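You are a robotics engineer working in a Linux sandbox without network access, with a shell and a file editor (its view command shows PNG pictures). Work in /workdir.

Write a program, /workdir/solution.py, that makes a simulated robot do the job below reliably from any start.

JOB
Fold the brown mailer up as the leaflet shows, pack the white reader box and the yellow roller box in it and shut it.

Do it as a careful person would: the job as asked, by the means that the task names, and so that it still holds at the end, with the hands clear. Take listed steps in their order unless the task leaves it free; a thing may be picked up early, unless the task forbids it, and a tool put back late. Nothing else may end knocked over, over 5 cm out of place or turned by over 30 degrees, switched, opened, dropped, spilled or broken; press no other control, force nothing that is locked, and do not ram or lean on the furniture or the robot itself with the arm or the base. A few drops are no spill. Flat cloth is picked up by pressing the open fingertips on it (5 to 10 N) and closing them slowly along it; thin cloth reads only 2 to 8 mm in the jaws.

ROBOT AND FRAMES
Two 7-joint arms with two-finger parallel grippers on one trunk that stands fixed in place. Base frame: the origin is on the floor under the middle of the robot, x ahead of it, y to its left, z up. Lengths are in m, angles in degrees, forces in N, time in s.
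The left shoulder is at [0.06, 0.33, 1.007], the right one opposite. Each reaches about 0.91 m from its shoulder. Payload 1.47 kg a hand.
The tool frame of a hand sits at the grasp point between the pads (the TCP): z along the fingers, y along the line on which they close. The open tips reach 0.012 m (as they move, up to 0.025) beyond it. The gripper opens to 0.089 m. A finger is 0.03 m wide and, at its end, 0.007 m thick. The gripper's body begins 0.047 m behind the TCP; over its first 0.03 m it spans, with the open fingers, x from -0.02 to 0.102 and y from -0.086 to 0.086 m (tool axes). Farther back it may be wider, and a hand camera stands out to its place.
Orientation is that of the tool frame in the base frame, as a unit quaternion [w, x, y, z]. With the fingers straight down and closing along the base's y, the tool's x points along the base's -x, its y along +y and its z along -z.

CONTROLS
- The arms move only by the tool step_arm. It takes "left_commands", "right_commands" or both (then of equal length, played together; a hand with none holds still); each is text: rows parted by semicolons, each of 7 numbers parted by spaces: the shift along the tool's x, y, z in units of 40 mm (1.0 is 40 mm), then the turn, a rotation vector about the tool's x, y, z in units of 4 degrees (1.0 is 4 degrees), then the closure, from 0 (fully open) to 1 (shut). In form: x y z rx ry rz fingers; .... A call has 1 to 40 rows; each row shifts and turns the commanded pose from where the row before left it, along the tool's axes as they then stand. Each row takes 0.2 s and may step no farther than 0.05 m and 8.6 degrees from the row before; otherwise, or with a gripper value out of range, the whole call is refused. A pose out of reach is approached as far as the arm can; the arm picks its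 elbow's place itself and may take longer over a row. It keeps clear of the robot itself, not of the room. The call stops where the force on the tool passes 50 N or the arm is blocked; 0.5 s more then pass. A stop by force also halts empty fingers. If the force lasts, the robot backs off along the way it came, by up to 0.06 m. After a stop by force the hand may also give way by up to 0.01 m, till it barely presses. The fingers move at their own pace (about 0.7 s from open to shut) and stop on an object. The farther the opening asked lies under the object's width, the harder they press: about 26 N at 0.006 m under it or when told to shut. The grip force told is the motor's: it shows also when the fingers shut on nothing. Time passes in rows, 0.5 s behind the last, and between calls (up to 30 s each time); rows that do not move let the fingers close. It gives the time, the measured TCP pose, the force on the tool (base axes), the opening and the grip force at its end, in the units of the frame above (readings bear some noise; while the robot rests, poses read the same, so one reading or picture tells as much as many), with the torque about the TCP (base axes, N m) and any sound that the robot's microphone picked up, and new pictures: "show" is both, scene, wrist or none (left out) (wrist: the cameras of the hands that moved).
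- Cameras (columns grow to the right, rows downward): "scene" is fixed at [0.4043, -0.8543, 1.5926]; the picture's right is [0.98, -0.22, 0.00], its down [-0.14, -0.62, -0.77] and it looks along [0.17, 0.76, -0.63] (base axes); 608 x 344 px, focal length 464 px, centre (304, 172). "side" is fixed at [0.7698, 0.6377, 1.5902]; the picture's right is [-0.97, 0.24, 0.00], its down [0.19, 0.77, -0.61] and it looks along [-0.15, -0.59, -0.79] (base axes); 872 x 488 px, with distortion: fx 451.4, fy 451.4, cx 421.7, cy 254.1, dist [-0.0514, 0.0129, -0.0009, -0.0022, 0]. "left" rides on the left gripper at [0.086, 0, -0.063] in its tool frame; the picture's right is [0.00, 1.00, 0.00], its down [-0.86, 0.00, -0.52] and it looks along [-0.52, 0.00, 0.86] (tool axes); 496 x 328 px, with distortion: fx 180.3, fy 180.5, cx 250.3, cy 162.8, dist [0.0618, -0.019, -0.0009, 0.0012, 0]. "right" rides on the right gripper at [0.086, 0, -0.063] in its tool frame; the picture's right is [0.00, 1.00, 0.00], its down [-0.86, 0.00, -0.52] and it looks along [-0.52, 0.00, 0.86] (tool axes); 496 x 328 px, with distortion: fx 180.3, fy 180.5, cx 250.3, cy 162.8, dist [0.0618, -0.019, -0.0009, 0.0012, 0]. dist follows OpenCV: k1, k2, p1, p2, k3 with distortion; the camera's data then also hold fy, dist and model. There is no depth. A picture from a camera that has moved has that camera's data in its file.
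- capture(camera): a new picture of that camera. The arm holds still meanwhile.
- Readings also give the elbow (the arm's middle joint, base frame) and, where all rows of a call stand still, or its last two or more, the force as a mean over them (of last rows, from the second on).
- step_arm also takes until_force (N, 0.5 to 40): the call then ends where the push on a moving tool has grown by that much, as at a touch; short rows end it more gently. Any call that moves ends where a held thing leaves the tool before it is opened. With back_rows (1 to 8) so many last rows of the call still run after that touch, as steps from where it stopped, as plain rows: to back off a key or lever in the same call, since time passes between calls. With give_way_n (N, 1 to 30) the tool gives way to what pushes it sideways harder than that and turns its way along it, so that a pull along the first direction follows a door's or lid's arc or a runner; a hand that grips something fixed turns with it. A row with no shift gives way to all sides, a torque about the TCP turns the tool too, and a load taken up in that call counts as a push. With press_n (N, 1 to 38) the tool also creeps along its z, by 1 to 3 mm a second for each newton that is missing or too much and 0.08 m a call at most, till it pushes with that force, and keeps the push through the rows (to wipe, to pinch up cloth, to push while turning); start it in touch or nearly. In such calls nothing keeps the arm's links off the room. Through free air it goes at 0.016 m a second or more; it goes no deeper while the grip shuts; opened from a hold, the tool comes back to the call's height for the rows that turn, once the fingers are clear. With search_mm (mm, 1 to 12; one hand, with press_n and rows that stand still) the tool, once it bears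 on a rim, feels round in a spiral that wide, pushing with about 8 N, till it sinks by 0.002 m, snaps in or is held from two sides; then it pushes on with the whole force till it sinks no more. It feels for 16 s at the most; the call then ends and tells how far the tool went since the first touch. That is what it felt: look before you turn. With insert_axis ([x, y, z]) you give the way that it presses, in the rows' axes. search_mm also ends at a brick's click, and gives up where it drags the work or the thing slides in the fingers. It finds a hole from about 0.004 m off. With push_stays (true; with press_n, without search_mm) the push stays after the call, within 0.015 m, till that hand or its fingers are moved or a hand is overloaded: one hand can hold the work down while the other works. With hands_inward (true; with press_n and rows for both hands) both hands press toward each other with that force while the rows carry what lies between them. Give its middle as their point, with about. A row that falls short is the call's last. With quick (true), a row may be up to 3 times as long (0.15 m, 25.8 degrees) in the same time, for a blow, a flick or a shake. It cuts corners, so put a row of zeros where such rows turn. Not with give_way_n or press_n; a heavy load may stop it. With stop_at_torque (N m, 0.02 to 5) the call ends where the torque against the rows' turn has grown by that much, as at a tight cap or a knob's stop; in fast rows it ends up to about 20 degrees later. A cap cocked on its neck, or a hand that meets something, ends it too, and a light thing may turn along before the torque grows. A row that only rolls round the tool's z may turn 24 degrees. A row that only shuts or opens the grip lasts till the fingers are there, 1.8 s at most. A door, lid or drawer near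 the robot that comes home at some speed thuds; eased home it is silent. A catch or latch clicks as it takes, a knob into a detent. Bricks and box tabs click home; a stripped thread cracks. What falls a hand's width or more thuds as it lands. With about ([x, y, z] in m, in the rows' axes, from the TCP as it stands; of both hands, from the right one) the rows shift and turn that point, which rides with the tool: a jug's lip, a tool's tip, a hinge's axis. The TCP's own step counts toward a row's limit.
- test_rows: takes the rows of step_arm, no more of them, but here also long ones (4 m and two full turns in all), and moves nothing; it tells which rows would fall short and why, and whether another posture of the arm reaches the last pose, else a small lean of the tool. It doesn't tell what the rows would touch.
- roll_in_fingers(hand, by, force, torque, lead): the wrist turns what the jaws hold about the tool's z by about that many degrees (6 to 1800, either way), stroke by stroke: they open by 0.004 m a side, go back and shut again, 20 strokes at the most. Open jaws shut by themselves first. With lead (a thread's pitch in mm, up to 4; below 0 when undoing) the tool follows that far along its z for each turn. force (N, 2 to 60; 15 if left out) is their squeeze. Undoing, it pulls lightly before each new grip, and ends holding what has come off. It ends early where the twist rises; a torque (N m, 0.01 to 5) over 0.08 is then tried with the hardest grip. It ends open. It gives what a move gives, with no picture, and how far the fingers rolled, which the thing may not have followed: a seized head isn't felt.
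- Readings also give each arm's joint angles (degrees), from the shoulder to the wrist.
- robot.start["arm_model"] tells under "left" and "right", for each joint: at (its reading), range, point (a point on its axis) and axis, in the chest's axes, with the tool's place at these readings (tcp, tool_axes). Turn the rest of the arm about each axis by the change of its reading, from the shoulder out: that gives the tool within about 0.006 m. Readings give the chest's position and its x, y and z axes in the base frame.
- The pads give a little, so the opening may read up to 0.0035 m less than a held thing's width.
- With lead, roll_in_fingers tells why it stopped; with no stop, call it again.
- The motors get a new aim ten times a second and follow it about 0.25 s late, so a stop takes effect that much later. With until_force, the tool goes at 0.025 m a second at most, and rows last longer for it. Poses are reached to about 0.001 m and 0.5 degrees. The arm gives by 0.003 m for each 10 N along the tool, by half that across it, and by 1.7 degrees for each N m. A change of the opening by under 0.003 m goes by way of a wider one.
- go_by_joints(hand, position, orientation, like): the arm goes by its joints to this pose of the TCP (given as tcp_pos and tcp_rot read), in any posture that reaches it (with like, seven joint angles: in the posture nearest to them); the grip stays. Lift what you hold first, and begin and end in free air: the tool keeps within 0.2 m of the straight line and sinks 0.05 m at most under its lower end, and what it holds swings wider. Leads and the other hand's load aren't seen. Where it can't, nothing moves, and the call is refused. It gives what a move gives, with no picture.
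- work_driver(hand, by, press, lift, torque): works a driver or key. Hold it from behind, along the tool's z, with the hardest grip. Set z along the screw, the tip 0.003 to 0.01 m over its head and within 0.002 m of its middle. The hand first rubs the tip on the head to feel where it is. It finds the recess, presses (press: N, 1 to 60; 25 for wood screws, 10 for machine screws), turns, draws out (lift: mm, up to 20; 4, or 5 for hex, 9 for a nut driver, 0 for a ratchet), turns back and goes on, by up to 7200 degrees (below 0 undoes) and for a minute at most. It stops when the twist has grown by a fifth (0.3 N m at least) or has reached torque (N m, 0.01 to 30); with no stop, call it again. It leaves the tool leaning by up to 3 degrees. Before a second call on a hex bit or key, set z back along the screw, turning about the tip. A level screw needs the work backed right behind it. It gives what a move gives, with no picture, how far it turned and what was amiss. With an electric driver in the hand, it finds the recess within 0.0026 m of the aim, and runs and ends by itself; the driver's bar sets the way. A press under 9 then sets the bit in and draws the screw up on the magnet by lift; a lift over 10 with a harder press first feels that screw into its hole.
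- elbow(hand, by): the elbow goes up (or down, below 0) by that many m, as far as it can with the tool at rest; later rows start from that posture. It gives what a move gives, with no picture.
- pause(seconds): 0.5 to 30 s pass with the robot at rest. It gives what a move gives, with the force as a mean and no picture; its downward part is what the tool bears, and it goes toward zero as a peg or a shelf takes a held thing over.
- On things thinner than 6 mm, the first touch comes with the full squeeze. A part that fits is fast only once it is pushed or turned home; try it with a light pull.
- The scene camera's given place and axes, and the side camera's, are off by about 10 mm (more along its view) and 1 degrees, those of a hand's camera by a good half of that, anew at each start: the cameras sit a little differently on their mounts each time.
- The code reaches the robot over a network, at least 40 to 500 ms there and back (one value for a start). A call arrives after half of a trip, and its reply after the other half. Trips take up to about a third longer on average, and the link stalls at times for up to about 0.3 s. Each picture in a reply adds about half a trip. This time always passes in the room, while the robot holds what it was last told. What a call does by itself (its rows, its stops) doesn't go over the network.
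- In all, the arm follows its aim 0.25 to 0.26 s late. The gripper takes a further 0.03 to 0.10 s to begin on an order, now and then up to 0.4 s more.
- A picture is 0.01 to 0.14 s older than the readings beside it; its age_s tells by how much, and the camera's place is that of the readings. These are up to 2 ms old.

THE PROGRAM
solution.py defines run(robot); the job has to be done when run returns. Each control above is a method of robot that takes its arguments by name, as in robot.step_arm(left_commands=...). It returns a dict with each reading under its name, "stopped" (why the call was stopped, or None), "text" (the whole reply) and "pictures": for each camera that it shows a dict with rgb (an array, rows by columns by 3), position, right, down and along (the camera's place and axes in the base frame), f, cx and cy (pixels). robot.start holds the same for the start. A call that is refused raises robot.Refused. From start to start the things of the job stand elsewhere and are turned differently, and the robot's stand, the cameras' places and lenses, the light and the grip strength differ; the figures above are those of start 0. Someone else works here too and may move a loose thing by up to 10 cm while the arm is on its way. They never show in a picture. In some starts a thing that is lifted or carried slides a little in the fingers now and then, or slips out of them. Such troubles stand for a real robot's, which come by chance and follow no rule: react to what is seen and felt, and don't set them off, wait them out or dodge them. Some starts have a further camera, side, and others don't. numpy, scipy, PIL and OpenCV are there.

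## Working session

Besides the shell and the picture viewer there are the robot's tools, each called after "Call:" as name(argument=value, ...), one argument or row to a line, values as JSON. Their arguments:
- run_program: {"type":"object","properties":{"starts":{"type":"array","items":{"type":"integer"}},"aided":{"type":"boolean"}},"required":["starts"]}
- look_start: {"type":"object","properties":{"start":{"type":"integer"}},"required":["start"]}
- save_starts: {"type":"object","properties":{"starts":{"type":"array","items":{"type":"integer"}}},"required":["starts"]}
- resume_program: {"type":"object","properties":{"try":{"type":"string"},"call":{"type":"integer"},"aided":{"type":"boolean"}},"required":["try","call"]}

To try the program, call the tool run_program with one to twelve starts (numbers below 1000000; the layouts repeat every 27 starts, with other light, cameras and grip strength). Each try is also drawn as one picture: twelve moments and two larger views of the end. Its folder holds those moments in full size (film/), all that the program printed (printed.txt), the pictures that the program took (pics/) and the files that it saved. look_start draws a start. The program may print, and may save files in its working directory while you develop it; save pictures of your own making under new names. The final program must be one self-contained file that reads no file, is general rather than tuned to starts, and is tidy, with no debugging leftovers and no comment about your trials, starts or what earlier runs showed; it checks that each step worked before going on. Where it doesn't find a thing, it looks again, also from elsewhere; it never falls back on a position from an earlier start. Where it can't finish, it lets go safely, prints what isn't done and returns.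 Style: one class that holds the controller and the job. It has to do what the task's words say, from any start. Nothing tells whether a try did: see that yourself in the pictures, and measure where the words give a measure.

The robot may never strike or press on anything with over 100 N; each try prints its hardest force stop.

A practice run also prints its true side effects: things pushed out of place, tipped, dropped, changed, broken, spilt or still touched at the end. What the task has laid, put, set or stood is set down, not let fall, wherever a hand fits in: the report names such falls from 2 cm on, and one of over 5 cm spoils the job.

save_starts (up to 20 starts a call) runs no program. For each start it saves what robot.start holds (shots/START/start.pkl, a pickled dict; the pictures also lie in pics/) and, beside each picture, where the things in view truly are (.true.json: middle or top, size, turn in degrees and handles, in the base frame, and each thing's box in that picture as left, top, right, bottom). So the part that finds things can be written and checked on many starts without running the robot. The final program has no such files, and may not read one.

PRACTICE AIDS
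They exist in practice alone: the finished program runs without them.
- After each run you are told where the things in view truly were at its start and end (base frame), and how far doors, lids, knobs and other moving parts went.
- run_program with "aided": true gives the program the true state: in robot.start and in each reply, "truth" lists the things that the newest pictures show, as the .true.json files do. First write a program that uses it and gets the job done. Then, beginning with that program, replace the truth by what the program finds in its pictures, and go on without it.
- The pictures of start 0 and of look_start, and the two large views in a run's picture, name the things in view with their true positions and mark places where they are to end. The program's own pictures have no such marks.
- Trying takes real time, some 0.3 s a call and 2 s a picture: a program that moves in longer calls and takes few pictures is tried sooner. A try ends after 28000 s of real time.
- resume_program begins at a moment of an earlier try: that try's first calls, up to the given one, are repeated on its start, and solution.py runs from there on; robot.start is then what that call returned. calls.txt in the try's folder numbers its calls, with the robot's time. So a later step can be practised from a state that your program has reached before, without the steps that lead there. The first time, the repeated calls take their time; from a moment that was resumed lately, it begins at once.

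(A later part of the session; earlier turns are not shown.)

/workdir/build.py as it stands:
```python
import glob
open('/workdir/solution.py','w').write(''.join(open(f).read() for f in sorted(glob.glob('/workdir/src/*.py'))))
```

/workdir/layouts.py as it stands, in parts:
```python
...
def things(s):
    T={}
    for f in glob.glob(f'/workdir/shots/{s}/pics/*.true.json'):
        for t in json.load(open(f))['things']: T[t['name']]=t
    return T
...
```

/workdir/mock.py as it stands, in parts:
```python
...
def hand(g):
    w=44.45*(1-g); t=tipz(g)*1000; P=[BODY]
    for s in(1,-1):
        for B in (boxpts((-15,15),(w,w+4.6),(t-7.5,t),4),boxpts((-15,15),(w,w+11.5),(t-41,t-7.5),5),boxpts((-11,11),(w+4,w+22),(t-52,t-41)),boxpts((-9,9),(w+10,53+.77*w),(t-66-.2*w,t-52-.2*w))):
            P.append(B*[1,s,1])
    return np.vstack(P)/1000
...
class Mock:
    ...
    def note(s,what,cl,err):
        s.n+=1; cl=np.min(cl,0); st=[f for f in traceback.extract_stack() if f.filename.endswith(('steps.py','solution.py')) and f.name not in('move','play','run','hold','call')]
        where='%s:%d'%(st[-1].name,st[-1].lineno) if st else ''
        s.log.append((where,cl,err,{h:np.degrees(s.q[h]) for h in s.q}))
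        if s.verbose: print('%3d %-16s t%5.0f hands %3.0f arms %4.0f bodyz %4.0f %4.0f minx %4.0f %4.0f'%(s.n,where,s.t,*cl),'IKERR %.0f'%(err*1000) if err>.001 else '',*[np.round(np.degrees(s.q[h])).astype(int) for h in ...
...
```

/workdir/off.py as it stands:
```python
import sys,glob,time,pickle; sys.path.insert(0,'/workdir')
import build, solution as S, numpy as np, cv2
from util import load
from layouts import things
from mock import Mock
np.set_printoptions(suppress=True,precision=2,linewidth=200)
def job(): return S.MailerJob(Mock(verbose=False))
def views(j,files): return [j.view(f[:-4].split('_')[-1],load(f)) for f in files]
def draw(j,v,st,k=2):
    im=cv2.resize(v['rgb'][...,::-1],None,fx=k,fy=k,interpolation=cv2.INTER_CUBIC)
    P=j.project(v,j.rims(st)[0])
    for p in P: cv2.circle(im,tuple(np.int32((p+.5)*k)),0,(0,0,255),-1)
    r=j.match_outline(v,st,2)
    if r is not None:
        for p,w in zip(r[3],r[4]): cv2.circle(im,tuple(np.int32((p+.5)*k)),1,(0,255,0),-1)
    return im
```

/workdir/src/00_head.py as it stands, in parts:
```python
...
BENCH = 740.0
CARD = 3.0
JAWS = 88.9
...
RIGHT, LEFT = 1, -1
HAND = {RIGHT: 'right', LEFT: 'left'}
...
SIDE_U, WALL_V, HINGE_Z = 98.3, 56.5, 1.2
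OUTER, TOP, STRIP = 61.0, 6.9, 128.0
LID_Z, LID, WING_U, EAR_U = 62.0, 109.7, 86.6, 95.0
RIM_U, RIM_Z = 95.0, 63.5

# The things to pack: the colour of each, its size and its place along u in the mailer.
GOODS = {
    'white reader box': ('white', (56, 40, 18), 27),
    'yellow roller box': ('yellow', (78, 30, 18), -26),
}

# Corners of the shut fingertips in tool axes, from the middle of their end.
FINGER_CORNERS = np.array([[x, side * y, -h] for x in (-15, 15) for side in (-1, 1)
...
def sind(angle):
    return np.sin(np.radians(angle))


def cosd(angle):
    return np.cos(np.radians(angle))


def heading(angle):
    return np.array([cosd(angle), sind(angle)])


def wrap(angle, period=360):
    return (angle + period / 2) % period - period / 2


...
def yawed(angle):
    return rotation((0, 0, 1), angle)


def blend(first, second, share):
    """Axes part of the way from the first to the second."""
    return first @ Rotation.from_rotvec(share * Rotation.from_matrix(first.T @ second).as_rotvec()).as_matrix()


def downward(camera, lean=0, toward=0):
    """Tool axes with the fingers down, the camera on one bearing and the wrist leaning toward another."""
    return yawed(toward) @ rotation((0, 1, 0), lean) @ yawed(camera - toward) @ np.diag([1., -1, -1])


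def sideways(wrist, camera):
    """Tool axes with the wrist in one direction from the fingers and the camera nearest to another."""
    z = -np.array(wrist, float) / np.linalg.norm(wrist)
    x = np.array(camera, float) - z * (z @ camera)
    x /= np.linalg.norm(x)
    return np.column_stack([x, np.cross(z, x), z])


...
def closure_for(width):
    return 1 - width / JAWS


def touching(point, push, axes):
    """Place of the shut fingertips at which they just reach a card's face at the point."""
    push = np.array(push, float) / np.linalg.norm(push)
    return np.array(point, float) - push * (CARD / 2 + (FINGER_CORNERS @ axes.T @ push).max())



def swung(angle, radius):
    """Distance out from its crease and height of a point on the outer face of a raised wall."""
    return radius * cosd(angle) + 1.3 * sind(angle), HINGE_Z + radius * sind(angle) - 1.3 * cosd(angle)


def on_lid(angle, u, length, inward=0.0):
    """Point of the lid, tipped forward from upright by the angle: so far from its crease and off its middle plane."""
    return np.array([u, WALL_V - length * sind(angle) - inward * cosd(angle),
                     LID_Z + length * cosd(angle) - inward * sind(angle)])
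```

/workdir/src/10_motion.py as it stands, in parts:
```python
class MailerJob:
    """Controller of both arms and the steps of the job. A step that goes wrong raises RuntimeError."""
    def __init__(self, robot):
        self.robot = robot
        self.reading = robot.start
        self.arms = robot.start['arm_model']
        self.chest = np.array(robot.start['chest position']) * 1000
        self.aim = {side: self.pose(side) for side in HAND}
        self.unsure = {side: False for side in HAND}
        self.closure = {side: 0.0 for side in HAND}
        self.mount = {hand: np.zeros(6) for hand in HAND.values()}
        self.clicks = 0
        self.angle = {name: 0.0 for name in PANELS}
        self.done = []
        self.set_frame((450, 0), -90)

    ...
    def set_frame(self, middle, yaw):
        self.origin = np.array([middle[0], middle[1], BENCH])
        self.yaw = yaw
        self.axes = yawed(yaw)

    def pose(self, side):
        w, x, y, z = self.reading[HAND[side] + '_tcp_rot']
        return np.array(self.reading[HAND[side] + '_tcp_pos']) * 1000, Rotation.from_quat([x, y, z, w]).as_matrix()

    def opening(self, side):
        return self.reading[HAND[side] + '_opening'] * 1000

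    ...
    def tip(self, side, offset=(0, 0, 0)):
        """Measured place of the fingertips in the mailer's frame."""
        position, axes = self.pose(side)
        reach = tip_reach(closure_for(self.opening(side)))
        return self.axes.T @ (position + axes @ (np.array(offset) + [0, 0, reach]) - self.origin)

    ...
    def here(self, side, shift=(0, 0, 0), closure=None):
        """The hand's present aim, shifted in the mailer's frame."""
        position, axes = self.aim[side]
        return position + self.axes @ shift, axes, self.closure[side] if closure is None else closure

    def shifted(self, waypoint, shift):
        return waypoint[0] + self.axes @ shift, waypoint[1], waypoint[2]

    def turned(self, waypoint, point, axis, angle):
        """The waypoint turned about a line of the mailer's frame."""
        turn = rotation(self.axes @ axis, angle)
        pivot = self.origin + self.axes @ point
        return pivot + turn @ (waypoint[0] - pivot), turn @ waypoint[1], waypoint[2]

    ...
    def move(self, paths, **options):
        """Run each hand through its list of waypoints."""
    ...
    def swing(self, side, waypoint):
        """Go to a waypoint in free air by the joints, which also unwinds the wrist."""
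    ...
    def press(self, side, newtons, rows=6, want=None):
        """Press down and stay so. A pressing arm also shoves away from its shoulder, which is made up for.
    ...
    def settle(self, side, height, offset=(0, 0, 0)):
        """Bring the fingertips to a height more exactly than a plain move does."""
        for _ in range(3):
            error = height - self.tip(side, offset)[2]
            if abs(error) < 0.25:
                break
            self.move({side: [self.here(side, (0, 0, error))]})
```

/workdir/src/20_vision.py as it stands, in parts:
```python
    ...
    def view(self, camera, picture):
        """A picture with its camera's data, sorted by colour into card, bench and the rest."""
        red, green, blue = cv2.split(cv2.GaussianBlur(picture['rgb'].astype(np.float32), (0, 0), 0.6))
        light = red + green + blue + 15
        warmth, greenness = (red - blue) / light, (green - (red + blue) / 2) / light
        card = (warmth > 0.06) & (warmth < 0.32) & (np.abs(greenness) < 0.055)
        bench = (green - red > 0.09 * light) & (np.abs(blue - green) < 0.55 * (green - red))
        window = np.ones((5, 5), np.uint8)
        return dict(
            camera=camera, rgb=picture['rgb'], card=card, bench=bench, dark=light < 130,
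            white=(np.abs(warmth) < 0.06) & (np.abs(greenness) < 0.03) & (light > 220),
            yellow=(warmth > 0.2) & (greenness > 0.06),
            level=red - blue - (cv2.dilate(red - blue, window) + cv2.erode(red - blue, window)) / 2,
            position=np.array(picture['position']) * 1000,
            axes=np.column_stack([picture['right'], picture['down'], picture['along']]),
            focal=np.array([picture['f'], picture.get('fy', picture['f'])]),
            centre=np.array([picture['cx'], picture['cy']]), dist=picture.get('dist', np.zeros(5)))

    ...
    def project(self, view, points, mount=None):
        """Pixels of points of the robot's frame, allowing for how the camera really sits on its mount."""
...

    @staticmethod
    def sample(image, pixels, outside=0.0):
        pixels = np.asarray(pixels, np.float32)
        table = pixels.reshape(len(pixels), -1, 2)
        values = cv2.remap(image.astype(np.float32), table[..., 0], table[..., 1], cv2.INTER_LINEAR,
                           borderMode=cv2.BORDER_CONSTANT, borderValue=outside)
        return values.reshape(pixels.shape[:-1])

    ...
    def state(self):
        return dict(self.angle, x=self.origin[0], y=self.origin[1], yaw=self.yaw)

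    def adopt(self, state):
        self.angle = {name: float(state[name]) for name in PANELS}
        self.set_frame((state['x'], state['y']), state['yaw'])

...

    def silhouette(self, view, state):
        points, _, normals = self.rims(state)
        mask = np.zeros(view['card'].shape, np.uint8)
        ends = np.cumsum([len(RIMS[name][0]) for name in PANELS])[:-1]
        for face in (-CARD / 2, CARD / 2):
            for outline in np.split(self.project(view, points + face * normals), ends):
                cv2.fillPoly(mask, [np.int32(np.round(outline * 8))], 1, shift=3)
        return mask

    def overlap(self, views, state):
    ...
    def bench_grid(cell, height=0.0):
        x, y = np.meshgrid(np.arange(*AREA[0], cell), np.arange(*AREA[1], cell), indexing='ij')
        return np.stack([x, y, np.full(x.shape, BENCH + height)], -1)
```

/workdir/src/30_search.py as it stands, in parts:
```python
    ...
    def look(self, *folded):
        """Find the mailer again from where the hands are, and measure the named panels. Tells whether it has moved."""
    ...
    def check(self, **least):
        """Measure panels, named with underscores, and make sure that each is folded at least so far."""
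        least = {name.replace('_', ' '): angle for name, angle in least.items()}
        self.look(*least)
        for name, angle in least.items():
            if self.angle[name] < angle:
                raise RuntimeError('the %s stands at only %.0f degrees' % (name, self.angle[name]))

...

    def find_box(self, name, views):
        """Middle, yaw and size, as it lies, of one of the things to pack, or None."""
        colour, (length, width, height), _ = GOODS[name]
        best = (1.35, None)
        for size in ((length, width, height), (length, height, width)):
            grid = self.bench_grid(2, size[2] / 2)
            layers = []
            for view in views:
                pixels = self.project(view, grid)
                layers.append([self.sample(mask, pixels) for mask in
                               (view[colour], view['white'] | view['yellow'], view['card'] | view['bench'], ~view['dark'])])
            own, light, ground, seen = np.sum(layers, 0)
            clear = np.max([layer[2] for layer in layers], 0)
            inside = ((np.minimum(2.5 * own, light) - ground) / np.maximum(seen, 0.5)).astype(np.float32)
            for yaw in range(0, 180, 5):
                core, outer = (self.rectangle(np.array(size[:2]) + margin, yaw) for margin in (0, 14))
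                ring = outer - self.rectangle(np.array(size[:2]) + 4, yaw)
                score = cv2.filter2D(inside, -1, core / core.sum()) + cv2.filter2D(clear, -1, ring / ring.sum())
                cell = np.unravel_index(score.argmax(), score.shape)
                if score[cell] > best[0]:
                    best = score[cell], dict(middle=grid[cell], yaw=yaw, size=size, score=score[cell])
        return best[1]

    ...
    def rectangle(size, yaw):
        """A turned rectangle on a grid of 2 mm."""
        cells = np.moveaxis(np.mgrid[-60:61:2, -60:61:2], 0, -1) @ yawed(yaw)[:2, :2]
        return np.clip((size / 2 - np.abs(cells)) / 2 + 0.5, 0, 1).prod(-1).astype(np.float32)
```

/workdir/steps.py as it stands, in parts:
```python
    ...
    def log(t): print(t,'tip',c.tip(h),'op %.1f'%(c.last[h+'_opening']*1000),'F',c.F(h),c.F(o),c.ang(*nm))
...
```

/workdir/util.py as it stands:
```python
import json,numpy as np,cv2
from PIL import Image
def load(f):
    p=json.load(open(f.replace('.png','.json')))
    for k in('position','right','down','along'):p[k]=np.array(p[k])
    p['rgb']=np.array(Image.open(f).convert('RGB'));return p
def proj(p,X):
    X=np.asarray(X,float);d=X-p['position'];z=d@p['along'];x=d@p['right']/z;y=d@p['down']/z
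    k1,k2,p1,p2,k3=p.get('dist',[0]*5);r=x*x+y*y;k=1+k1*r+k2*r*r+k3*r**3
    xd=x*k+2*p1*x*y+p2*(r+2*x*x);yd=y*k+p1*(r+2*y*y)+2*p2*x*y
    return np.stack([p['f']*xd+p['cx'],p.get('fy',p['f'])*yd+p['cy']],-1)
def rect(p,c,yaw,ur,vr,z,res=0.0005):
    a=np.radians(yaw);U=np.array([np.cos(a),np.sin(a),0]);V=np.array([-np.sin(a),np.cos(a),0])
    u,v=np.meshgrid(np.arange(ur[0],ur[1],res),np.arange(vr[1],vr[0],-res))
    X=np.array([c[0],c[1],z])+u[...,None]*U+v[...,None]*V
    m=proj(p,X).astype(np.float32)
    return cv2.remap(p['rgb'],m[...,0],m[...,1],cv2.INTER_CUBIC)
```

View /workdir/v/b.png

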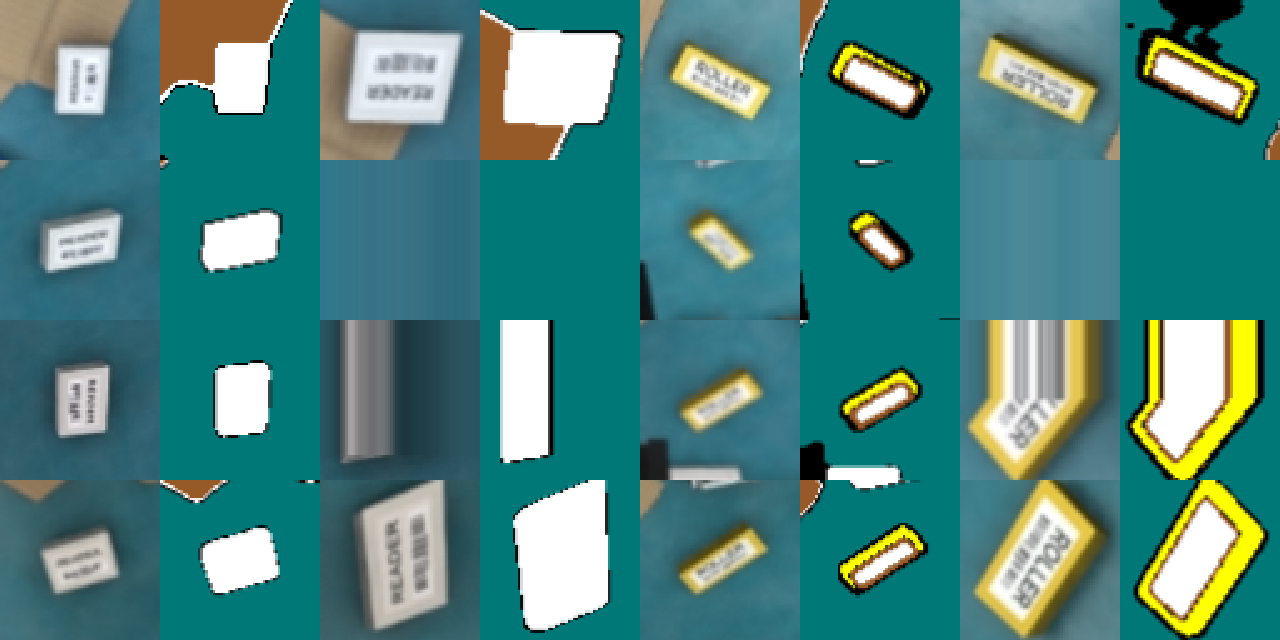

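```bash
cd /workdir && cat > /tmp/t.py <<'E'
import sys; sys.path.insert(0,'/workdir')
from off import *
from util import proj
R={k:[] for k in('bench','card','white','yellow')}
for s in range(27):
  T=things(s); m=T['brown mailer']
  for c in('left','right'):
    p=load(f'shots/{s}/pics/000_{c}.png'); im=cv2.GaussianBlur(p['rgb'].astype(np.float32),(0,0),.6); r,g,b=cv2.split(im); L=r+g+b+15
    w,gn=(r-b)/L,(g-(r+b)/2)/L
    k=(g-r>.07*L)&(b-g<1.5*(g-r))&(b-g>-.6*(g-r))&(L>130); k=cv2.erode(k*np.uint8(1),np.ones((7,7)))>0
    if k.sum()>2000: R['bench'].append([*np.percentile(((g-r)/L)[k],[1,50]),*np.percentile(((b-g)/(g-r))[k],[1,50,99])])
    def at(P):
        d=(P-p['position'])@p['along']; px=proj(p,P); ok=(d>.1)&(px[:,0]>3)&(px[:,0]<490)&(px[:,1]>3)&(px[:,1]<322)&(np.linalg.norm(P-p['position'],axis=1)<1.9*d); px=np.int32(px[ok]); px=px[L[px[:,1],px[:,0]]>150]
        return px[:,1],px[:,0]
    U=np.random.uniform([-80,-90,0],[80,200,0],(500,3))/1000; i=at(U@S.yawed(m['yaw']).T+m['centre'])
    if len(i[0])>100: R['card'].append([*np.percentile(w[i],[10,50,90]),*np.percentile(gn[i],[10,50,90]),np.median(L[i])])
    for n in S.GOODS:
        if n not in T: continue
        U=np.random.uniform([-15,-8,9],[15,8,9],(100,3))/1000 if n[0]=='w' else np.random.uniform([-50,-30,9],[50,30,9],(1500,3))/1000
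        i=at(U@S.yawed(T[n]['yaw']).T+T[n]['centre'])
        if len(i[0])>.8*len(U):
            o=np.argsort(w[i])[-150:] if n[0]=='y' else slice(None)
            R[n.split()[0]].append([np.median(w[i][o]),np.median(gn[i][o]),np.median(L[i][o])])
np.set_printoptions(precision=3)
for k,v in R.items(): print(k,len(v)); print(np.percentile(v,[0,10,50,90,100],axis=0))
E
python /tmp/t.py 2>&1 | grep -v Warn
```

```text
  if k.sum()>2000: R['bench'].append([*np.percentile(((g-r)/L)[k],[1,50]),*np.percentile(((b-g)/(g-r))[k],[1,50,99])])
  if k.sum()>2000: R['bench'].append([*np.percentile(((g-r)/L)[k],[1,50]),*np.percentile(((b-g)/(g-r))[k],[1,50,99])])
bench 54
[[ 0.073  0.172 -0.315 -0.052  0.012]
 [ 0.081  0.177 -0.213  0.139  0.207]
 [ 0.098  0.187  0.124  0.223  0.364]
 [ 0.127  0.198  0.233  0.317  1.389]
 [ 0.149  0.207  0.264  0.347  1.445]]
card 39
[[  0.089   0.092   0.095   0.001   0.002   0.004 341.922]
 [  0.097   0.101   0.105   0.005   0.006   0.007 393.747]
 [  0.118   0.122   0.125   0.009   0.01    0.012 461.565]
 [  0.142   0.146   0.149   0.015   0.016   0.018 519.398]
 [  0.168   0.173   0.178   0.02    0.021   0.023 550.296]]
white 39
[[ -0.034  -0.006 480.032]
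 [ -0.025  -0.002 523.115]
 [ -0.002   0.002 606.975]
 [  0.018   0.007 688.449]
 [  0.033   0.011 737.46 ]]
yellow 29
[[ -0.014   0.    164.283]
 [  0.214   0.084 234.67 ]
 [  0.301   0.101 297.686]
 [  0.356   0.112 510.752]
 [  0.382   0.125 543.718]]
```

```bash
cd /workdir && python - <<'E'
p='src/20_vision.py'; s=open(p).read()
s=s.replace("bench = (green - red > 0.09 * light) & (np.abs(blue - green) < 0.55 * (green - red))","bench = (green - red > 0.06 * light) & (np.abs(blue - green - 0.2 * (green - red)) < 0.75 * (green - red))")
s=s.replace("yellow=(warmth > 0.2) & (greenness > 0.06),","yellow=(warmth > 0.12) & (greenness > 0.045),")
s=s.replace("(np.abs(greenness) < 0.055)","(np.abs(greenness) < 0.045)")
open(p,'w').write(s)
p='src/00_head.py'; s=open(p).read()
s=s.replace('''# The things to pack: the colour of each, its size and its place along u in the mailer.''','''# The things to pack: the colour of each, the share of it that the label leaves, its size and its place along u.''')
s=s.replace("('white', (56","('white', 0.85, (56").replace("('yellow', (78","('yellow', 0.2, (78")
open(p,'w').write(s)
p='src/30_search.py'; s=open(p).read()
a=s.index("    def find_box"); b=s.index("    @staticmethod\n    def rectangle")
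s=s[:a]+'''    def clear_ground(self, views, grid):
        """Where some view shows bench or mailer, so that nothing stands there."""
        return np.max([self.sample(view['bench'] | view['card'] & (self.silhouette(view, self.state(), 5) > 0),
                                   self.project(view, grid)) for view in views], 0)

    def find_box(self, name, views):
        """Middle, yaw and size, as it lies, of one of the things to pack, or None."""
        colour, share, (length, width, height), _ = GOODS[name]
        best = (1.6, None)
        for size, handicap in (((length, width, height), 0), ((length, height, width), 0.1)):
            grid = self.bench_grid(2, size[2] / 2)
            clear = self.clear_ground(views, grid)
            own, seen = np.sum([[self.sample(mask, self.project(view, grid)) for mask in (view[colour], ~view['dark'])]
                                for view in views], 0)
            own /= np.maximum(seen, 0.5)
            for yaw in range(0, 180, 5):
                core, near, far = (self.rectangle(np.array(size[:2]) + margin, yaw) for margin in (0, 4, 20))
                core, ring = core / core.sum(), (far - near) / (far - near).sum()
                score = cv2.filter2D(clear, -1, ring - core) + np.minimum(cv2.filter2D(own, -1, core) / share, 1)
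                cell = np.unravel_index(score.argmax(), score.shape)
                if score[cell] - handicap > best[0]:
                    best = score[cell] - handicap, dict(middle=grid[cell], yaw=yaw, size=size, score=score[cell])
        return best[1]

'''+s[b:]
open(p,'w').write(s)
p='src/20_vision.py'; s=open(p).read()
s=s.replace("def silhouette(self, view, state):","def silhouette(self, view, state, swell=1):").replace("shift=3)\n        return mask\n","shift=3)\n        return cv2.dilate(mask, np.ones((swell, swell), np.uint8))\n")
open(p,'w').write(s)
E
cat > /tmp/t.py <<'E'
import sys; sys.path.insert(0,'/workdir')
from off import *
for s in (1,2,5,13):
    j=job(); st,j.mount=pickle.load(open(f'/tmp/cal{s}.pkl','rb')); j.adopt(st)
    V=views(j,sorted(glob.glob(f'runs/042_start{s}/pics/00[4-9]_[lr]*.png'))); T=things(s)
    for n in S.GOODS:
        f=lambda b:(np.round(b['middle']-np.array(T[n]['centre'])*1000).tolist(),S.wrap(b['yaw']-T[n]['yaw'],180),'%.2f'%b['score']) if b else None
        t=time.time(); b=j.find_box(n,V); print(s,n[0],f(b),'%.1f'%(time.time()-t))
        for k in range(8):
            b=j.find_box(n,V[k:k+1])
            if b: print(' ',k,*f(b),end=';')
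        print()
E
python /tmp/t.py; python t1.py
```

```text
1 w ([2.0, 1.0, -3.0], -3.0, '1.94') 5.0
  0 [4.0, -17.0, -3.0] 87.0 1.66;  1 [2.0, -9.0, -3.0] 87.0 1.70;  3 [2.0, -1.0, -3.0] 2.0 1.84;  5 [0.0, -1.0, -3.0] 2.0 1.90;  7 [0.0, 9.0, -3.0] -88.0 1.64;
1 y ([1.0, 1.0, 0.0], 1.0, '1.94') 4.8
  0 [1.0, -1.0, 0.0] 1.0 1.83;  1 [5.0, 11.0, 0.0] 1.0 1.80;  2 [1.0, 1.0, 0.0] 1.0 1.73;  4 [-1.0, 1.0, 0.0] 1.0 1.77;  6 [1.0, -3.0, 0.0] -4.0 1.69;
2 w ([1.0, 0.0, 0.0], -2.0, '1.90') 4.8
  0 [-13.0, -2.0, 0.0] -87.0 1.67;  1 [-7.0, -2.0, 0.0] -2.0 1.74;  3 [1.0, -2.0, 0.0] -2.0 1.82;  6 [5.0, -14.0, 0.0] 3.0 1.64;
2 y ([7.0, 6.0, 0.0], 2.0, '1.78') 4.5
  0 [7.0, 6.0, 0.0] -3.0 1.65;  1 [-9.0, -8.0, 0.0] 2.0 1.75;  2 [7.0, 6.0, 0.0] 2.0 1.73;
5 w ([1.0, -1.0, 0.0], 3.0, '1.94') 5.0
  0 [1.0, 15.0, 0.0] 83.0 1.67;  1 [3.0, -11.0, 0.0] 88.0 1.70;  3 [1.0, -1.0, 0.0] -2.0 1.88;  6 [-1.0, 11.0, 0.0] 3.0 1.70;  7 [-1.0, 7.0, 0.0] 88.0 1.69;
5 y ([1.0, 0.0, 0.0], 3.0, '1.75') 4.8
  2 [1.0, 0.0, 0.0] -2.0 1.66;
13 w ([0.0, -1.0, 0.0], 2.0, '1.91') 5.0
  0 [6.0, -9.0, 0.0] 2.0 1.73;  1 [2.0, -1.0, 0.0] -3.0 1.78;  3 [0.0, -1.0, 0.0] 2.0 1.84;  5 [-2.0, -1.0, 0.0] -3.0 1.81;
13 y ([0.0, 1.0, 0.0], 4.0, '1.79') 4.5
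  0 [6.0, 3.0, 0.0] -1.0 1.63;  2 [2.0, 5.0, 0.0] 4.0 1.60;  4 [-4.0, 3.0, 0.0] -6.0 1.69;
1 382.8 -58.6 -111.39 [0.382, -0.059, 0.741] -111.0 q 0.98 [0.11 0.15 0.05] [-1.78 -3.47  3.82  0.17  0.06 -0.51] [ 0.88 -1.02  6.35 -0.02  0.52  0.55] 0.2 0.6
2 508.8 -12.9 -92.92 [0.509, -0.014, 0.741] -93.0 q 0.97 [0.11 0.12 0.04] [-3.13 -1.47  1.99 -0.11 -0.24  0.18] [-2.05 -7.9  -7.36 -0.9  -0.67  0.36] 0.2 0.7
5 505.4 69.6 131.72 [0.505, 0.07, 0.742] 132.0 q 0.98 [0.11 0.11 0.04] [ 0.46 -3.02 -0.07  0.59 -0.01  0.24] [-1.71  0.48  0.25  0.13  0.1   0.52] 0.2 0.6
13 468.7 31.0 -120.76 [0.469, 0.032, 0.742] -121.0 q 0.98 [0.1  0.11 0.04] [-0.71 -0.71  2.77  0.1   0.13 -0.49] [ 2.38  0.57 16.04 -0.12  0.11 -0.19] 0.2 0.7
```

```bash
cd /workdir && cat > src/50_fold.py <<'E'

    # ---------------------------------------------------------------- taking and giving up holds

    def bearing(self, side):
        """Bearing of the hand's camera in the mailer's frame, mirrored for the left hand."""
        u, v, _ = self.axes.T @ self.aim[side][1][:, 0]
        return np.degrees(np.arctan2(v, side * u))

    def station(self, side, camera, out=200):
        """Waypoint high up beside the mailer, from where the hand sees it."""
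        return self.at((out, -30, 210), downward(camera), self.closure[side], side=side)

    def park(self, side, out=200):
        self.move({side: [self.station(side, self.bearing(side), out)]})

    def ready(self, side, camera):
        """Go to the station with the camera on a bearing."""
        if np.linalg.norm(self.aim[side][0] - self.station(side, camera)[0]) > 80:
            self.park(side)
        self.swing(side, self.station(side, camera))

    def release(self, side):
        """Stop pressing, open the jaws a little, back out along the fingers and go to the station."""
        position, axes = self.pose(side)
        gripping = self.reading[HAND[side] + '_grip_force'] > 5 and self.opening(side) > 1.2
        closure = max(closure_for(self.opening(side) + 28), 0) if gripping else self.closure[side]
        if position[2] < BENCH + 200:
            self.move({side: [(position, axes, self.closure[side])] + [(position, axes, closure)] * 2
                       + [(position - 85 * axes[:, 2], axes, closure)]})
        self.holds[side] = None
        self.park(side)

    def hold_flat(self, point, axes, closure, newtons, want):
        """Pin the card to the bench with both fingertips of the left hand."""
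        height = 6.5 + 15 * abs(axes[2, 0]) + (JAWS * (1 - closure) / 2 + 4.6) * abs(axes[2, 1])
        self.move({LEFT: [self.at((*point, height + rise), axes, closure) for rise in (60, 40, 25, 12, 5, 0)]})
        self.press(LEFT, newtons, 8, want)
        self.holds[LEFT] = 'flat'

    def on_front_wall(self, side, radius, closure, angle=75):
        return self.at((50, -WALL_V - radius * cosd(angle), HINGE_Z + radius * sind(angle)),
                       downward(0, 90 - angle, -90), closure, side=side)

    def hold_front_wall(self, side, newtons):
        """Grip the raised front wall from above, and press the mailer down by it."""
        if self.holds[side] != 'front wall':
            self.ready(side, 0)
            self.look()
            angle = np.clip(self.angle['front wall'], 60, 90)
            self.move({side: [self.on_front_wall(side, radius, 0.55, angle) for radius in (120, 90, 60, 40, 18)]
                       + [self.on_front_wall(side, 18, closure) for closure in (0.8, 1, 1)]})
            if not 1.2 < self.opening(side) < 6:
                raise RuntimeError('the %s hand missed the front wall' % HAND[side])
            self.holds[side], self.angle['front wall'] = 'front wall', 75
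        if newtons:
            self.press(side, newtons)

    def hold_side_wall(self, side):
        """Grip a finished side wall from above, and press the mailer down by it."""
        if self.holds[side] != 'side wall':
            self.ready(side, -90)
            self.look()
            self.move({side: [self.at((RIM_U, -22 - 0.3 * (z - 42), z), downward(-90, 18, -90), closure, side=side)
                              for z, closure in ((110, 0.7), (80, 0.7), (60, 0.7), (42, 0.7), (42, 1), (42, 1))]})
            if not 6 < self.opening(side) < 14:
                raise RuntimeError('the %s hand missed the side wall' % HAND[side])
            self.press(side, 18)
            self.holds[side] = 'side wall'

    # ---------------------------------------------------------------- front and back wall

    def at_edge(self, u, v, z):
        """Waypoint with the narrow side of the right fingertips toward the front edge."""
        return self.at((u, v, z), downward(90, 1, 90), 1, NARROW)

    def take_edge(self, u, newtons):
        """Push against the blank's front edge, so hard that friction will lift it. Gives the edge's v."""
        self.move({RIGHT: [self.at_edge(u, v, z) for v, z in ((-130, 60), (-128, 15), (-125, 6), (-122, 1.2))]})
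        self.settle(RIGHT, 0.4, NARROW)
        self.push(RIGHT, newtons, (0, 1, 0), [self.here(RIGHT)] * 7)
        edge = self.tip(RIGHT, NARROW)[1]
        if abs(edge + 117) > 6:
            raise RuntimeError('the finger missed the front edge')
        return max(edge, -118)

    def lifting(self, u, crease, angle, radius):
        out, height = swung(angle, radius)
        return self.at_edge(u, crease - out, height)

    def start_back_crease(self):
        """Pin the back wall and swing all that lies before it up and down again, which leaves the lid raised."""
        self.hold_flat((-15, 92), downward(90, 15, 90), 0, 30, (0, 3))
        if self.look():
            raise RuntimeError('the blank has been moved')
        radius = WALL_V - self.take_edge(30, 10)
        self.move({RIGHT: [self.lifting(30, WALL_V, angle, radius - np.interp(angle, [0, 10, 35, 45, 65], [5, 5.5, 6, 8, 22]))
                           for angle in range(2, 66, 3)]
                   + [self.lifting(30, WALL_V, angle, radius + slack)
                      for angle, slack in ((55, -20), (45, -20), (35, 5), (28, 30))]})
        self.move({LEFT: [self.here(LEFT, (0, 0, 45))]})
        self.angle['back wall'] = 25

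    def fold_front_wall(self):
        """Lift the front wall by its edge, then get under it and bend it far over, so that it stays up."""
        self.ready(LEFT, 90)
        self.ready(RIGHT, 90)
        self.move({LEFT: [self.at((-15, 24, 130), downward(90, 15, 90), 0)],
                   RIGHT: [self.at((60, -130, 130), downward(90))]})
        if self.look() and self.angle['back wall'] < 12:
            self.place_blank()
            return self.fold_front_wall()
        if self.angle['back wall'] < 18:
            self.start_back_crease()
        self.hold_flat((-15, 24), downward(90, 20, 90), 0, 30, (0, 3))
        self.check(back_wall=18)
        if self.angle['front wall'] < 20:
            radius = -WALL_V - self.take_edge(35, 12)
            self.move({RIGHT: [self.lifting(35, -WALL_V, angle, radius - 6 + angle / 35) for angle in range(4, 57, 4)]
                       + [self.lifting(35, -WALL_V, 56, 70)]})

        def behind(angle, radius, u=80, lean=None):
            out, height = swung(angle, radius)
            lean = lean or np.interp(angle, [115, 150], [35, 17])
            return self.at((u, -WALL_V - out, height), downward(90, lean, -90), 1, NARROW)

        self.move({RIGHT: [behind(30, 82, 50, 15), behind(15, 76)] + [behind(angle, 52) for angle in (*range(20, 141, 10), 149)]
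                   + [behind(angle, 54) for angle in range(135, 70, -15)] + [behind(75, 92)]})
        self.angle['front wall'] = 75
        self.park(RIGHT)
        self.release(LEFT)
        self.check(front_wall=62)

    def fold_back_wall(self):
        """Pin the left side flap, reach under the raised lid and bend the back wall far over with it."""
        low, high = sideways((0.77, 0, 0.64), (-1, 0, 0)), sideways((0.88, 0.15, 0.45), (-0.3, 0, 1))

        def behind(angle, radius, u, axes):
            out, height = swung(angle, radius)
            return self.at(touching((u, WALL_V + out, height), (0, -sind(angle), cosd(angle)), axes)
                           + CARD / 2 * np.array([0, -sind(angle), cosd(angle)]), axes)

        def over(angle):
            axes = blend(high, downward(180, 28, 45), np.interp(angle, [95, 135], [0, 1]))
            return behind(angle, np.interp(angle, [75, 95, 115, 135, 145], [180, 150, 100, 60, 52]), 62, axes)

        self.ready(LEFT, 0)
        self.ready(RIGHT, 150)
        self.look('back wall')
        self.hold_flat((-205, 0), downward(180, 5, 180), 0.2, 25, (0, 0))
        self.move({RIGHT: [self.at((190, 228, 130), low)]})
        self.look()
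        start = np.clip(self.angle['back wall'], 20, 60)
        self.move({RIGHT: [self.at((u, 228, z), low) for u, z in ((150, 90), (115, 50), (100, 34), (76, 33))]
                   + [behind(angle, 182, 66, blend(low, high, min((angle - 18) / 24, 1))) for angle in range(25, 66, 10)]
                   + [over(angle) for angle in (*range(75, 136, 10), 140, 145, 149, *range(145, 64, -10))]
                   + [self.at((200, 130, 170), high)]})
        self.angle['back wall'] = 71
        self.move({RIGHT: [self.station(RIGHT, 180, 230)]})
        self.release(LEFT)
        self.check(back_wall=60)

    # ---------------------------------------------------------------- ears

    def fold_ear(self, side, end):
        """Sweep an ear of the back wall (end 1) or the front wall (end -1) far in."""
        height = 20 if end > 0 else 16

        def axes(angle):
            if end < 0:
                return downward(0, 12, 0)
            return downward(np.interp(angle, [0, 120], [0, -25]), np.interp(angle, [45, 135], [30, 15]),
                            np.interp(angle, [60, 150], [0, -70]))

        def behind(angle, shift=(0, 0, 0), lean=None):
            radius = np.interp(angle, [0, 60, 100], [52, 45, 38] if end > 0 else [46, 40, 36])
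            lean = lean or (np.interp(angle, [0, 90, 150], [0, 8, 20]) if end > 0 else 15)
            wall = WALL_V + height * sind(lean) / cosd(lean)
            point = EAR_U + radius * cosd(angle), end * (wall - radius * sind(angle)), height
            return self.at(touching(point, (-sind(angle), -end * cosd(angle), 0), axes(angle)) + shift,
                           axes(angle), side=side)

        room = 14 if end > 0 else -30
        self.move({side: [behind(0, (u, room, z), 15) for u, z in ((60, 90), (25, 45), (0, 0))]
                   + [behind(angle) for angle in (*range(0, 136, 15), 152, 130, 110, 90, 70)]
                   + [behind(70, (45, -5 * end, 70))]})

    def fold_ears(self, side):
        if self.holds[side]:
            self.release(side)
        self.ready(side, 0)
        self.hold_front_wall(-side, 15)
        self.look()
        names = HAND[side] + ' front ear', HAND[side] + ' back ear'
        for name, end in zip(names, (-1, 1)):
            if self.angle[name] < 62:
                self.fold_ear(side, end)
                self.angle[name] = 76
        self.park(side)
        self.check(**{name: 62 for name in names}, back_wall=52)

    # ---------------------------------------------------------------- side walls

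    def under_flap(self, side, v, point, lean=35, camera=180, depth=14):
        """Waypoint that sets the fingers' side, so far up from their tips, against a point given by u and z."""
        u, z = point + heading(-lean) * (15 * abs(cosd(camera)) + 11.5 * abs(sind(camera)))
        return self.at((u, v, z), downward(camera, lean, 0), 1, (0, 0, -depth), side)

    @staticmethod
    def flap_end(angle, tilt=0):
        """u and z of the end of a straight side flap, with the mailer tipped up on that side by the tilt."""
        return np.array([-SIDE_U, HINGE_Z]) + 2 * SIDE_U * heading(tilt) + STRIP * heading(tilt + angle)

    def raise_side(self, side):
        """Tip the mailer by its front wall, get a finger under a side flap and bend it up, so that it stays raised."""
        def under(point, lean=35, depth=14):
            return self.under_flap(side, -10, point, lean, 180, depth)

        def lifting(angle):
            return under(self.flap_end(angle), np.interp(angle, [40, 85], [35, 0]), np.interp(angle, [50, 80], [14, 22]))

        def tipped(tilt):
            return self.turned(self.on_front_wall(-side, 18, 1), (-side * SIDE_U, 0, 0), (0, -side, 0), tilt)

        if self.holds[side]:
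            self.release(side)
        self.ready(side, 180)
        self.hold_front_wall(-side, 0)
        self.move({side: [under(np.array([245, 120]))]})
        self.look()
        self.move({-side: [tipped(tilt) for tilt in np.linspace(0, 9, 6)]})
        self.move({side: [under(self.flap_end(0, 9) + gap, depth=28) for gap in ((20, 10), (10, -3), (0, 0))]})
        shares = np.linspace(0.1, 1, 10)
        self.move({side: [under(self.flap_end(40 * share, 9 * (1 - share)), depth=28 - 14 * share) for share in shares],
                   -side: [tipped(9 * (1 - share)) for share in shares]})
        self.move({side: [lifting(angle) for angle in (*range(45, 96, 5), *range(85, 34, -10))]
                   + [under(self.flap_end(35) + (35, 10)), under(np.array([245, 170]))]})
        name = HAND[side] + ' outer wall'
        self.angle[name] = 42
        self.check(**{name: 28})

    def at_ears(self, side, u, v, z, closure):
        return self.at((u, v, z), downward(-90, 9, -90), closure, side=side)

    def leave_ears(self, side):
        u, v, z = self.tip(side) * (side, 1, 1)
        self.move({side: [self.at_ears(side, u, v, z + 1, 1)] + [
            self.at_ears(side, u, v, z, closure)
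            for u, z, closure in ((u, z + 2, 0.9), (94, 20, 0.85), (99, 40, 0.75), (100, 110, 0.75))]})
        self.holds[side] = None

    def square_walls(self):
        """Pinch both right ears and drag them down, which pulls the walls upright; then the left ears keep them so."""
        self.ready(RIGHT, -90)
        self.hold_front_wall(LEFT, 0)
        self.move({RIGHT: [self.at_ears(RIGHT, 125, -30, 150, 0.7), self.at_ears(RIGHT, 100, 6.5, 110, 0.7)],
                   LEFT: [self.on_front_wall(LEFT, 18, 1, angle) for angle in (80, 85, 91)]})
        self.press(LEFT, 10, 5)
        self.angle['front wall'] = 91
        self.look()
        self.move({RIGHT: [self.at_ears(RIGHT, u, 6.5, z, closure) for u, z, closure in (
            (100, 90, 0.7), (100, 60, 0.7), (100, 35, 0.7), (98, 31, 0.8), (95, 31, 0.9), (93, 31, 1), (92, 31, 1))]})
        if not 1.2 < self.opening(RIGHT) < 7:
            raise RuntimeError('the right hand missed the ears')
        self.press(RIGHT, 38, 14)
        for _ in range(2):
            if self.tip(RIGHT)[2] > 7:
                self.push(RIGHT, 38, (0, 0, -1), [self.here(RIGHT)] * 8, push_stays=True)
        u, v, z = self.tip(RIGHT)
        self.move({RIGHT: [self.at_ears(RIGHT, u, v, z, 1), self.at_ears(RIGHT, u, v, z + 3.5, 1)]})
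        self.settle(RIGHT, z + 3.5)
        self.angle.update({'back wall': 89, 'right front ear': 90, 'right back ear': 90, 'right outer wall': 30})
        self.release(LEFT)
        self.hold_ears(LEFT)
        self.leave_ears(RIGHT)
        self.park(RIGHT)
        self.angle.update({'right front ear': 80, 'right back ear': 80})
        self.check(back_wall=85, front_wall=85)

    def hold_ears(self, side):
        """Press on the base between the tips of two ears and pinch them, so that both walls stay as they stand."""
        self.ready(side, -90)
        self.move({side: [self.at_ears(side, 110, -50, 140, 0.7), self.at_ears(side, 98, 1, 110, 0.7)]})
        self.look()
        self.move({side: [self.at_ears(side, u, 1, z, closure) for u, z, closure in (
            (98, 90, 0.7), (98, 60, 0.7), (98, 30, 0.7), (95, 24, 0.8), (91, 18, 0.9), (91, 8, 0.9))]})
        self.press(side, 20)
        self.push(side, 22, (0, 0, -1), [self.here(side, closure=1)] * 3, push_stays=True)
        if not 1.2 < self.opening(side) < 7 or self.tip(side)[2] > 9:
            raise RuntimeError('the %s hand missed the ears' % HAND[side])
        self.holds[side] = 'ears'
        self.angle.update({HAND[side] + ' front ear': 93, HAND[side] + ' back ear': 93, HAND[side] + ' outer wall': 30})

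    def roll_side(self, side):
        """Stand a side flap up, roll it over the ears between the open jaws and push its tabs into their slots."""
        def astride(point, width, gap, depth=0.0):
            return self.at((point[0], -30, point[1]), downward(-90), closure_for(width), (0, width / 2 + gap, -depth), side)

        def bending(angle, radius, width, gap, depth=0.0):
            point = np.array([SIDE_U, HINGE_Z + OUTER]) + radius * heading(90 + angle) + 1.25 * heading(angle)
            return astride(point, width, gap, depth)

        def folding(angle, radius):
            point = np.array([SIDE_U - TOP, HINGE_Z + OUTER]) + radius * heading(90 + angle) + 1.25 * heading(angle)
            return astride(point, 100 - point[0], 0)

        def closing(width, z):
            return self.at((100.5 - width / 2, -30, z), downward(-90), closure_for(width), side=side)

        self.ready(side, 180)
        self.move({side: [self.under_flap(side, -30, np.array([245, 150]))]})
        self.look(HAND[side] + ' outer wall')
        self.move({side: [self.under_flap(side, -30, self.flap_end(25) + (25, 15))] + [
            self.under_flap(side, -30, self.flap_end(angle), np.interp(angle, [40, 80], [35, 0]),
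                            np.interp(angle, [60, 90], [180, 270]), np.interp(angle, [50, 80], [14, 22]))
            for angle in range(25, 91, 5)]})
        self.move({side: [bending(angle, 47, 0, 11.5, 7.5) for angle in range(5, 46, 5)]
                   + [bending(45 + 4.5 * step, 44 + step / 2, 6.5 * step, 6) for step in range(1, 11)]})
        self.clicks = 0
        self.move({side: [folding(angle, radius) for angle, radius in ((100, 48), (110, 48), (120, 48), (130, 50), (140, 50))]
                   + [closing(width, z) for width, z in ((42, 20), (38, 11), (31, 10), (26, 11), (21, 13), (17, 15),
                                                         (13, 17), (10, 19))]})
        self.angle.update({HAND[side] + ' ' + name: angle for name, angle in (
            ('outer wall', 90), ('wall top', 85), ('inner wall', 95), ('front ear', 90), ('back ear', 90))})
        self.latch(side)

    def latch(self, side):
        """Drag the rolled wall down between the jaws, and press on its top, till both tabs have clicked."""
        def above(z, closure):
            return self.at((RIM_U, -30, z), downward(-90), closure, side=side)

        for _ in range(3):
            self.move({side: [above(20, 1)] * 2})
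            if not 6 < self.opening(side) < 13:
                raise RuntimeError('the %s wall is not rolled in' % HAND[side])
            self.press(side, 34, 10)
            self.move({side: [above(20, 1), above(20, 0.75), above(20, 0.75), above(75, 0.75)]})
            if self.clicks < 2:
                self.move({side: [above(75, 1)] * 2 + [above(RIM_Z + 3, 1)]})
                self.press(side, 25)
                self.move({side: [above(75, 1)]})
            if self.clicks >= 2:
                self.move({side: [self.here(side, (0, -10, 50))]})
                return self.park(side)
            self.move({side: [above(75, 0.7)] * 2 + [above(45, 0.7), above(20, 0.7)]})
        raise RuntimeError('the tabs of the %s wall did not click' % HAND[side])

    def roll_right_side(self):
        if self.holds[LEFT] != 'ears':
            self.hold_ears(LEFT)
        self.roll_side(RIGHT)

    def roll_left_side(self):
        self.hold_side_wall(RIGHT)
        if self.holds[LEFT]:
            self.leave_ears(LEFT)
        self.roll_side(LEFT)
        self.release(RIGHT)
E
cat > src/70_shut.py <<'E'

    # ---------------------------------------------------------------- lid

    def lid_lean(self):
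        return np.clip(self.angle['back wall'] + self.angle['lid'] - 90, -5, 15)

    def fold_tuck_flap(self):
        """Pinch the tuck flap from the side and turn it far over."""
        def pinching(angle, u, closure):
            crease = on_lid(lean, 0, LID)
            return self.turned(self.at(crease + (u, 0, 28), sideways((1, 0, 0), (0, 0, -1)), closure),
                               crease, (1, 0, 0), lean + angle)

        self.hold_side_wall(LEFT)
        self.ready(RIGHT, 0)
        self.look('lid')
        lean, start = self.lid_lean(), self.angle['tuck flap']
        self.swing(RIGHT, pinching(start, 200, 0.5))
        self.move({RIGHT: [pinching(start, u, closure) for u, closure in ((110, 0.5), (66, 0.5), (66, 1), (66, 1))]})
        if not 1.2 < self.opening(RIGHT) < 6:
            raise RuntimeError('the right hand missed the tuck flap')
        self.move({RIGHT: [pinching(angle, 66, 1) for angle in (*np.linspace(start, 108, 15), *np.linspace(100, 60, 6))]
                   + [pinching(60, u, 0.7) for u in (66, 66, 160)] + [pinching(30, 200, 1)]})
        self.angle['tuck flap'] = 52
        self.ready(RIGHT, 0)
        self.check(tuck_flap=38)

    def fold_wing(self, side):
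        """Sweep a wing of the lid far in."""
        def behind(angle, shift=(0, 0, 0)):
            axes = sideways((*heading(np.interp(angle, [0, 60, 150], [20, 5, -20])), 0.4), (0, 0, 1))
            radius = np.interp(angle, [0, 60, 120], [42, 40, 38])
            tipped = lean + np.interp(angle, [0, 30, 90, 150], [0, 7, 0, -7])
            point = on_lid(tipped, WING_U + radius * cosd(angle), 56, radius * sind(angle))
            push = on_lid(tipped, -sind(angle), 0, cosd(angle)) - on_lid(tipped, 0, 0)
            return self.at(touching(point, push, axes) + shift, axes, side=side)

        if self.holds[side]:
            self.release(side)
        self.hold_side_wall(-side)
        self.ready(side, 180)
        self.look('lid')
        lean, name = self.lid_lean(), HAND[side] + ' lid wing'
        self.move({side: [behind(0, shift) for shift in ((70, 15, 40), (30, 15, 0), (0, 12, 0))]
                   + [behind(angle) for angle in (*range(0, 136, 15), 152, 135, 120, 100, 80, 60)]
                   + [behind(60, shift) for shift in ((60, -20, 20), (110, -20, 50))]})
        self.angle[name] = 80
        self.park(side)
        self.check(**{name: 68})

    def lean_on_left_wall(self, u):
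        """Press on the left wall's top with the leaning fingers, whose side then funnels the wing in from u."""
        height = RIM_Z + (SIDE_U + 1.2 - u) * sind(28) / cosd(28)
        self.move({LEFT: [self.at((u + out, -3, height + rise), downward(0, 28, 0), 1, (-15, 0, 0), LEFT)
                          for out, rise in ((12, 8), (0, 3))]})
        self.press(LEFT, 15)
        self.holds[LEFT] = 'wall top'

    def shut_lid(self):
        """Bring the lid down with the open jaws astride its corner, so that wing and tuck flap go in with it."""
        def at_wing(angle, length, u, width, gap=0):
            axes = downward(40, 22, 0)
            point = on_lid(angle, u - width * axes[0, 1], length, -1.3 - gap)
            return self.at(point, axes, closure_for(width), (-15, -width / 2, 0))

        def at_corner(length, u, width, axes):
            return self.at(on_lid(54, u, length, -1.3), axes, closure_for(width), (-15, -width / 2, 0))

        def at_flap(angle, bend, radius):
            back = on_lid(angle, 45, 68, -1.3)
            span = on_lid(angle, 45, LID + radius * cosd(bend) + 1.3 * sind(bend),
                          radius * sind(bend) - 1.3 * cosd(bend)) - back
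            width = np.linalg.norm(span)
            return self.at(back, downward(0, np.degrees(np.arctan2(-span[2], -span[1])), -90), closure_for(width),
                           (0, -width / 2, 0))

        def on_top(angle, length, lean):
            return self.at(on_lid(angle, 30, length, -1.3), downward(0, lean, 90), 0.35, (0, -33.5 if lean > 0 else -29, 0))

        for side in HAND:
            if self.holds[side]:
                self.release(side)
            self.ready(side, 0)
        self.look('lid')
        self.move({LEFT: [self.at((u, -3, z), downward(0, 28, 0), 1, (-15, 0, 0), LEFT) for u, z in ((170, 120), (125, 80))]})
        self.lean_on_left_wall(85)
        start = at_wing(self.lid_lean(), 78, 125, 85, 10)
        self.move({RIGHT: [self.shifted(start, shift) for shift in ((40, 0, 90), (10, 0, 40), (0, 0, 0))]
                   + [at_wing(*step) for step in ((10, 76, 110, 70), (18, 72, 97, 58), (26, 66, 88, 52), (34, 60, 84, 50),
                                                  (40, 57, 84, 50))]
                   + [at_wing(angle, 56, 84, 48) for angle in (44, 48, 51, 54)]})
        self.move({RIGHT: [at_corner(60, 55, 70, downward(40, 18, 10)), at_corner(66, 55, 88, downward(35, 14, 60)),
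                           at_corner(68, 50, 88, downward(18, 15, 90)), at_corner(68, 35, 88, downward(0, 15, 90))]
                   + [at_flap(54, bend, radius) for bend, radius in ((55, 44), (70, 42), (85, 40), (100, 38), (115, 36))]
                   + [at_flap(*step) for step in ((57, 115, 35), (60, 115, 34), (63, 113, 32), (66, 110, 30), (69, 106, 28))]})
        self.lean_on_left_wall(93)
        self.move({RIGHT: [on_top(*step) for step in ((70, 72, -8), (74, 76, 5), (80, 80, 14), (86, 84, 18), (90, 86, 18),
                                                      (93, 86, 18), (90, 86, 18), (85, 86, 18), (75, 86, 18))]})
        self.move({RIGHT: [self.here(RIGHT, (30, 0, 90))]})
        self.angle.update({'lid': 90, 'tuck flap': 88, 'left lid wing': 89, 'right lid wing': 89})
        self.park(RIGHT)
        self.release(LEFT)
        self.check(lid=84, front_wall=80)
E
sed -i 's/^# Corners of the shut fingertips/NARROW = (15, 0, 0)  # the narrow side of the fingertips, in tool axes\n\n&/' src/00_head.py
sed -i 's/        self.clicks = 0$/        self.holds = {side: None for side in HAND}\n        self.clicks = 0/' src/10_motion.py
cat > m3.py <<'E'
import sys; from off import *
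from mock import Mock
def mk(x,y,yaw,verbose=False):
    r=Mock(verbose=verbose); j=S.MailerJob(r); j.set_frame((x,y),yaw)
    j.look=lambda *a:False; j.check=lambda **k:None
    j.opening=lambda s:(j.reading[S.HAND[s]+'_opening']*1000 if j.closure[s]<1 else 6.5 if j.angle[S.HAND[s]+' wall top'] else 3)
    j.settle=lambda *a:None
    n=j.note
    def note(r): n(r); j.clicks+=1
    j.note=note
    for s in S.HAND: j.swing(s,j.station(s,0))
    r.log.clear(); return j,r
ST=[('fold_front_wall',),('fold_back_wall',),('fold_ears',1),('fold_ears',-1),('raise_side',-1),('raise_side',1),('square_walls',),('roll_right_side',),('roll_left_side',),('fold_tuck_flap',),('fold_wing',1),('fold_wing',-1),('shut_lid',)]
def go(a,verbose=False):
    j,r=mk(*a,verbose); out=[]
    for n,*k in ST:
        r.log.clear(); t=r.t; getattr(j,n)(*k)
        e=max(r.log,key=lambda l:l[2]); c=min(r.log,key=lambda l:min(l[1][:2])); x=min(min(l[1][4:]) for l in r.log)
        if e[2]>.001: out.append('IK%.0f@%s'%(e[2]*1000,e[0]))
        if min(c[1][:2])<8: out.append('C%.0f@%s'%(min(c[1][:2]),c[0]))
        if x<215: out.append('X%.0f@%s'%(x,n))
    return a,round(r.t),out
if __name__=='__main__':
    if len(sys.argv)>1: print(go(tuple(map(float,sys.argv[1:4])),len(sys.argv)>4))
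E
sed -i "s/f.name not in('move','play','run','hold','call')/f.name not in('move','play','run','hold','call','push','press','swing')/" mock.py
time python m3.py 461 58 -91
```

```text
Traceback (most recent call last):
  File "/workdir/m3.py", line 24, in <module>
    if len(sys.argv)>1: print(go(tuple(map(float,sys.argv[1:4])),len(sys.argv)>4))
                              ~~^^^^^^^^^^^^^^^^^^^^^^^^^^^^^^^^^^^^^^^^^^^^^^^^^
  File "/workdir/m3.py", line 17, in go
    r.log.clear(); t=r.t; getattr(j,n)(*k)
                          ~~~~~~~~~~~~^^^^
  File "/workdir/solution.py", line 1026, in fold_tuck_flap
    raise RuntimeError('the right hand missed the tuck flap')
RuntimeError: the right hand missed the tuck flap

real	0m6.338s
user	0m6.231s
sys	0m0.094s
```

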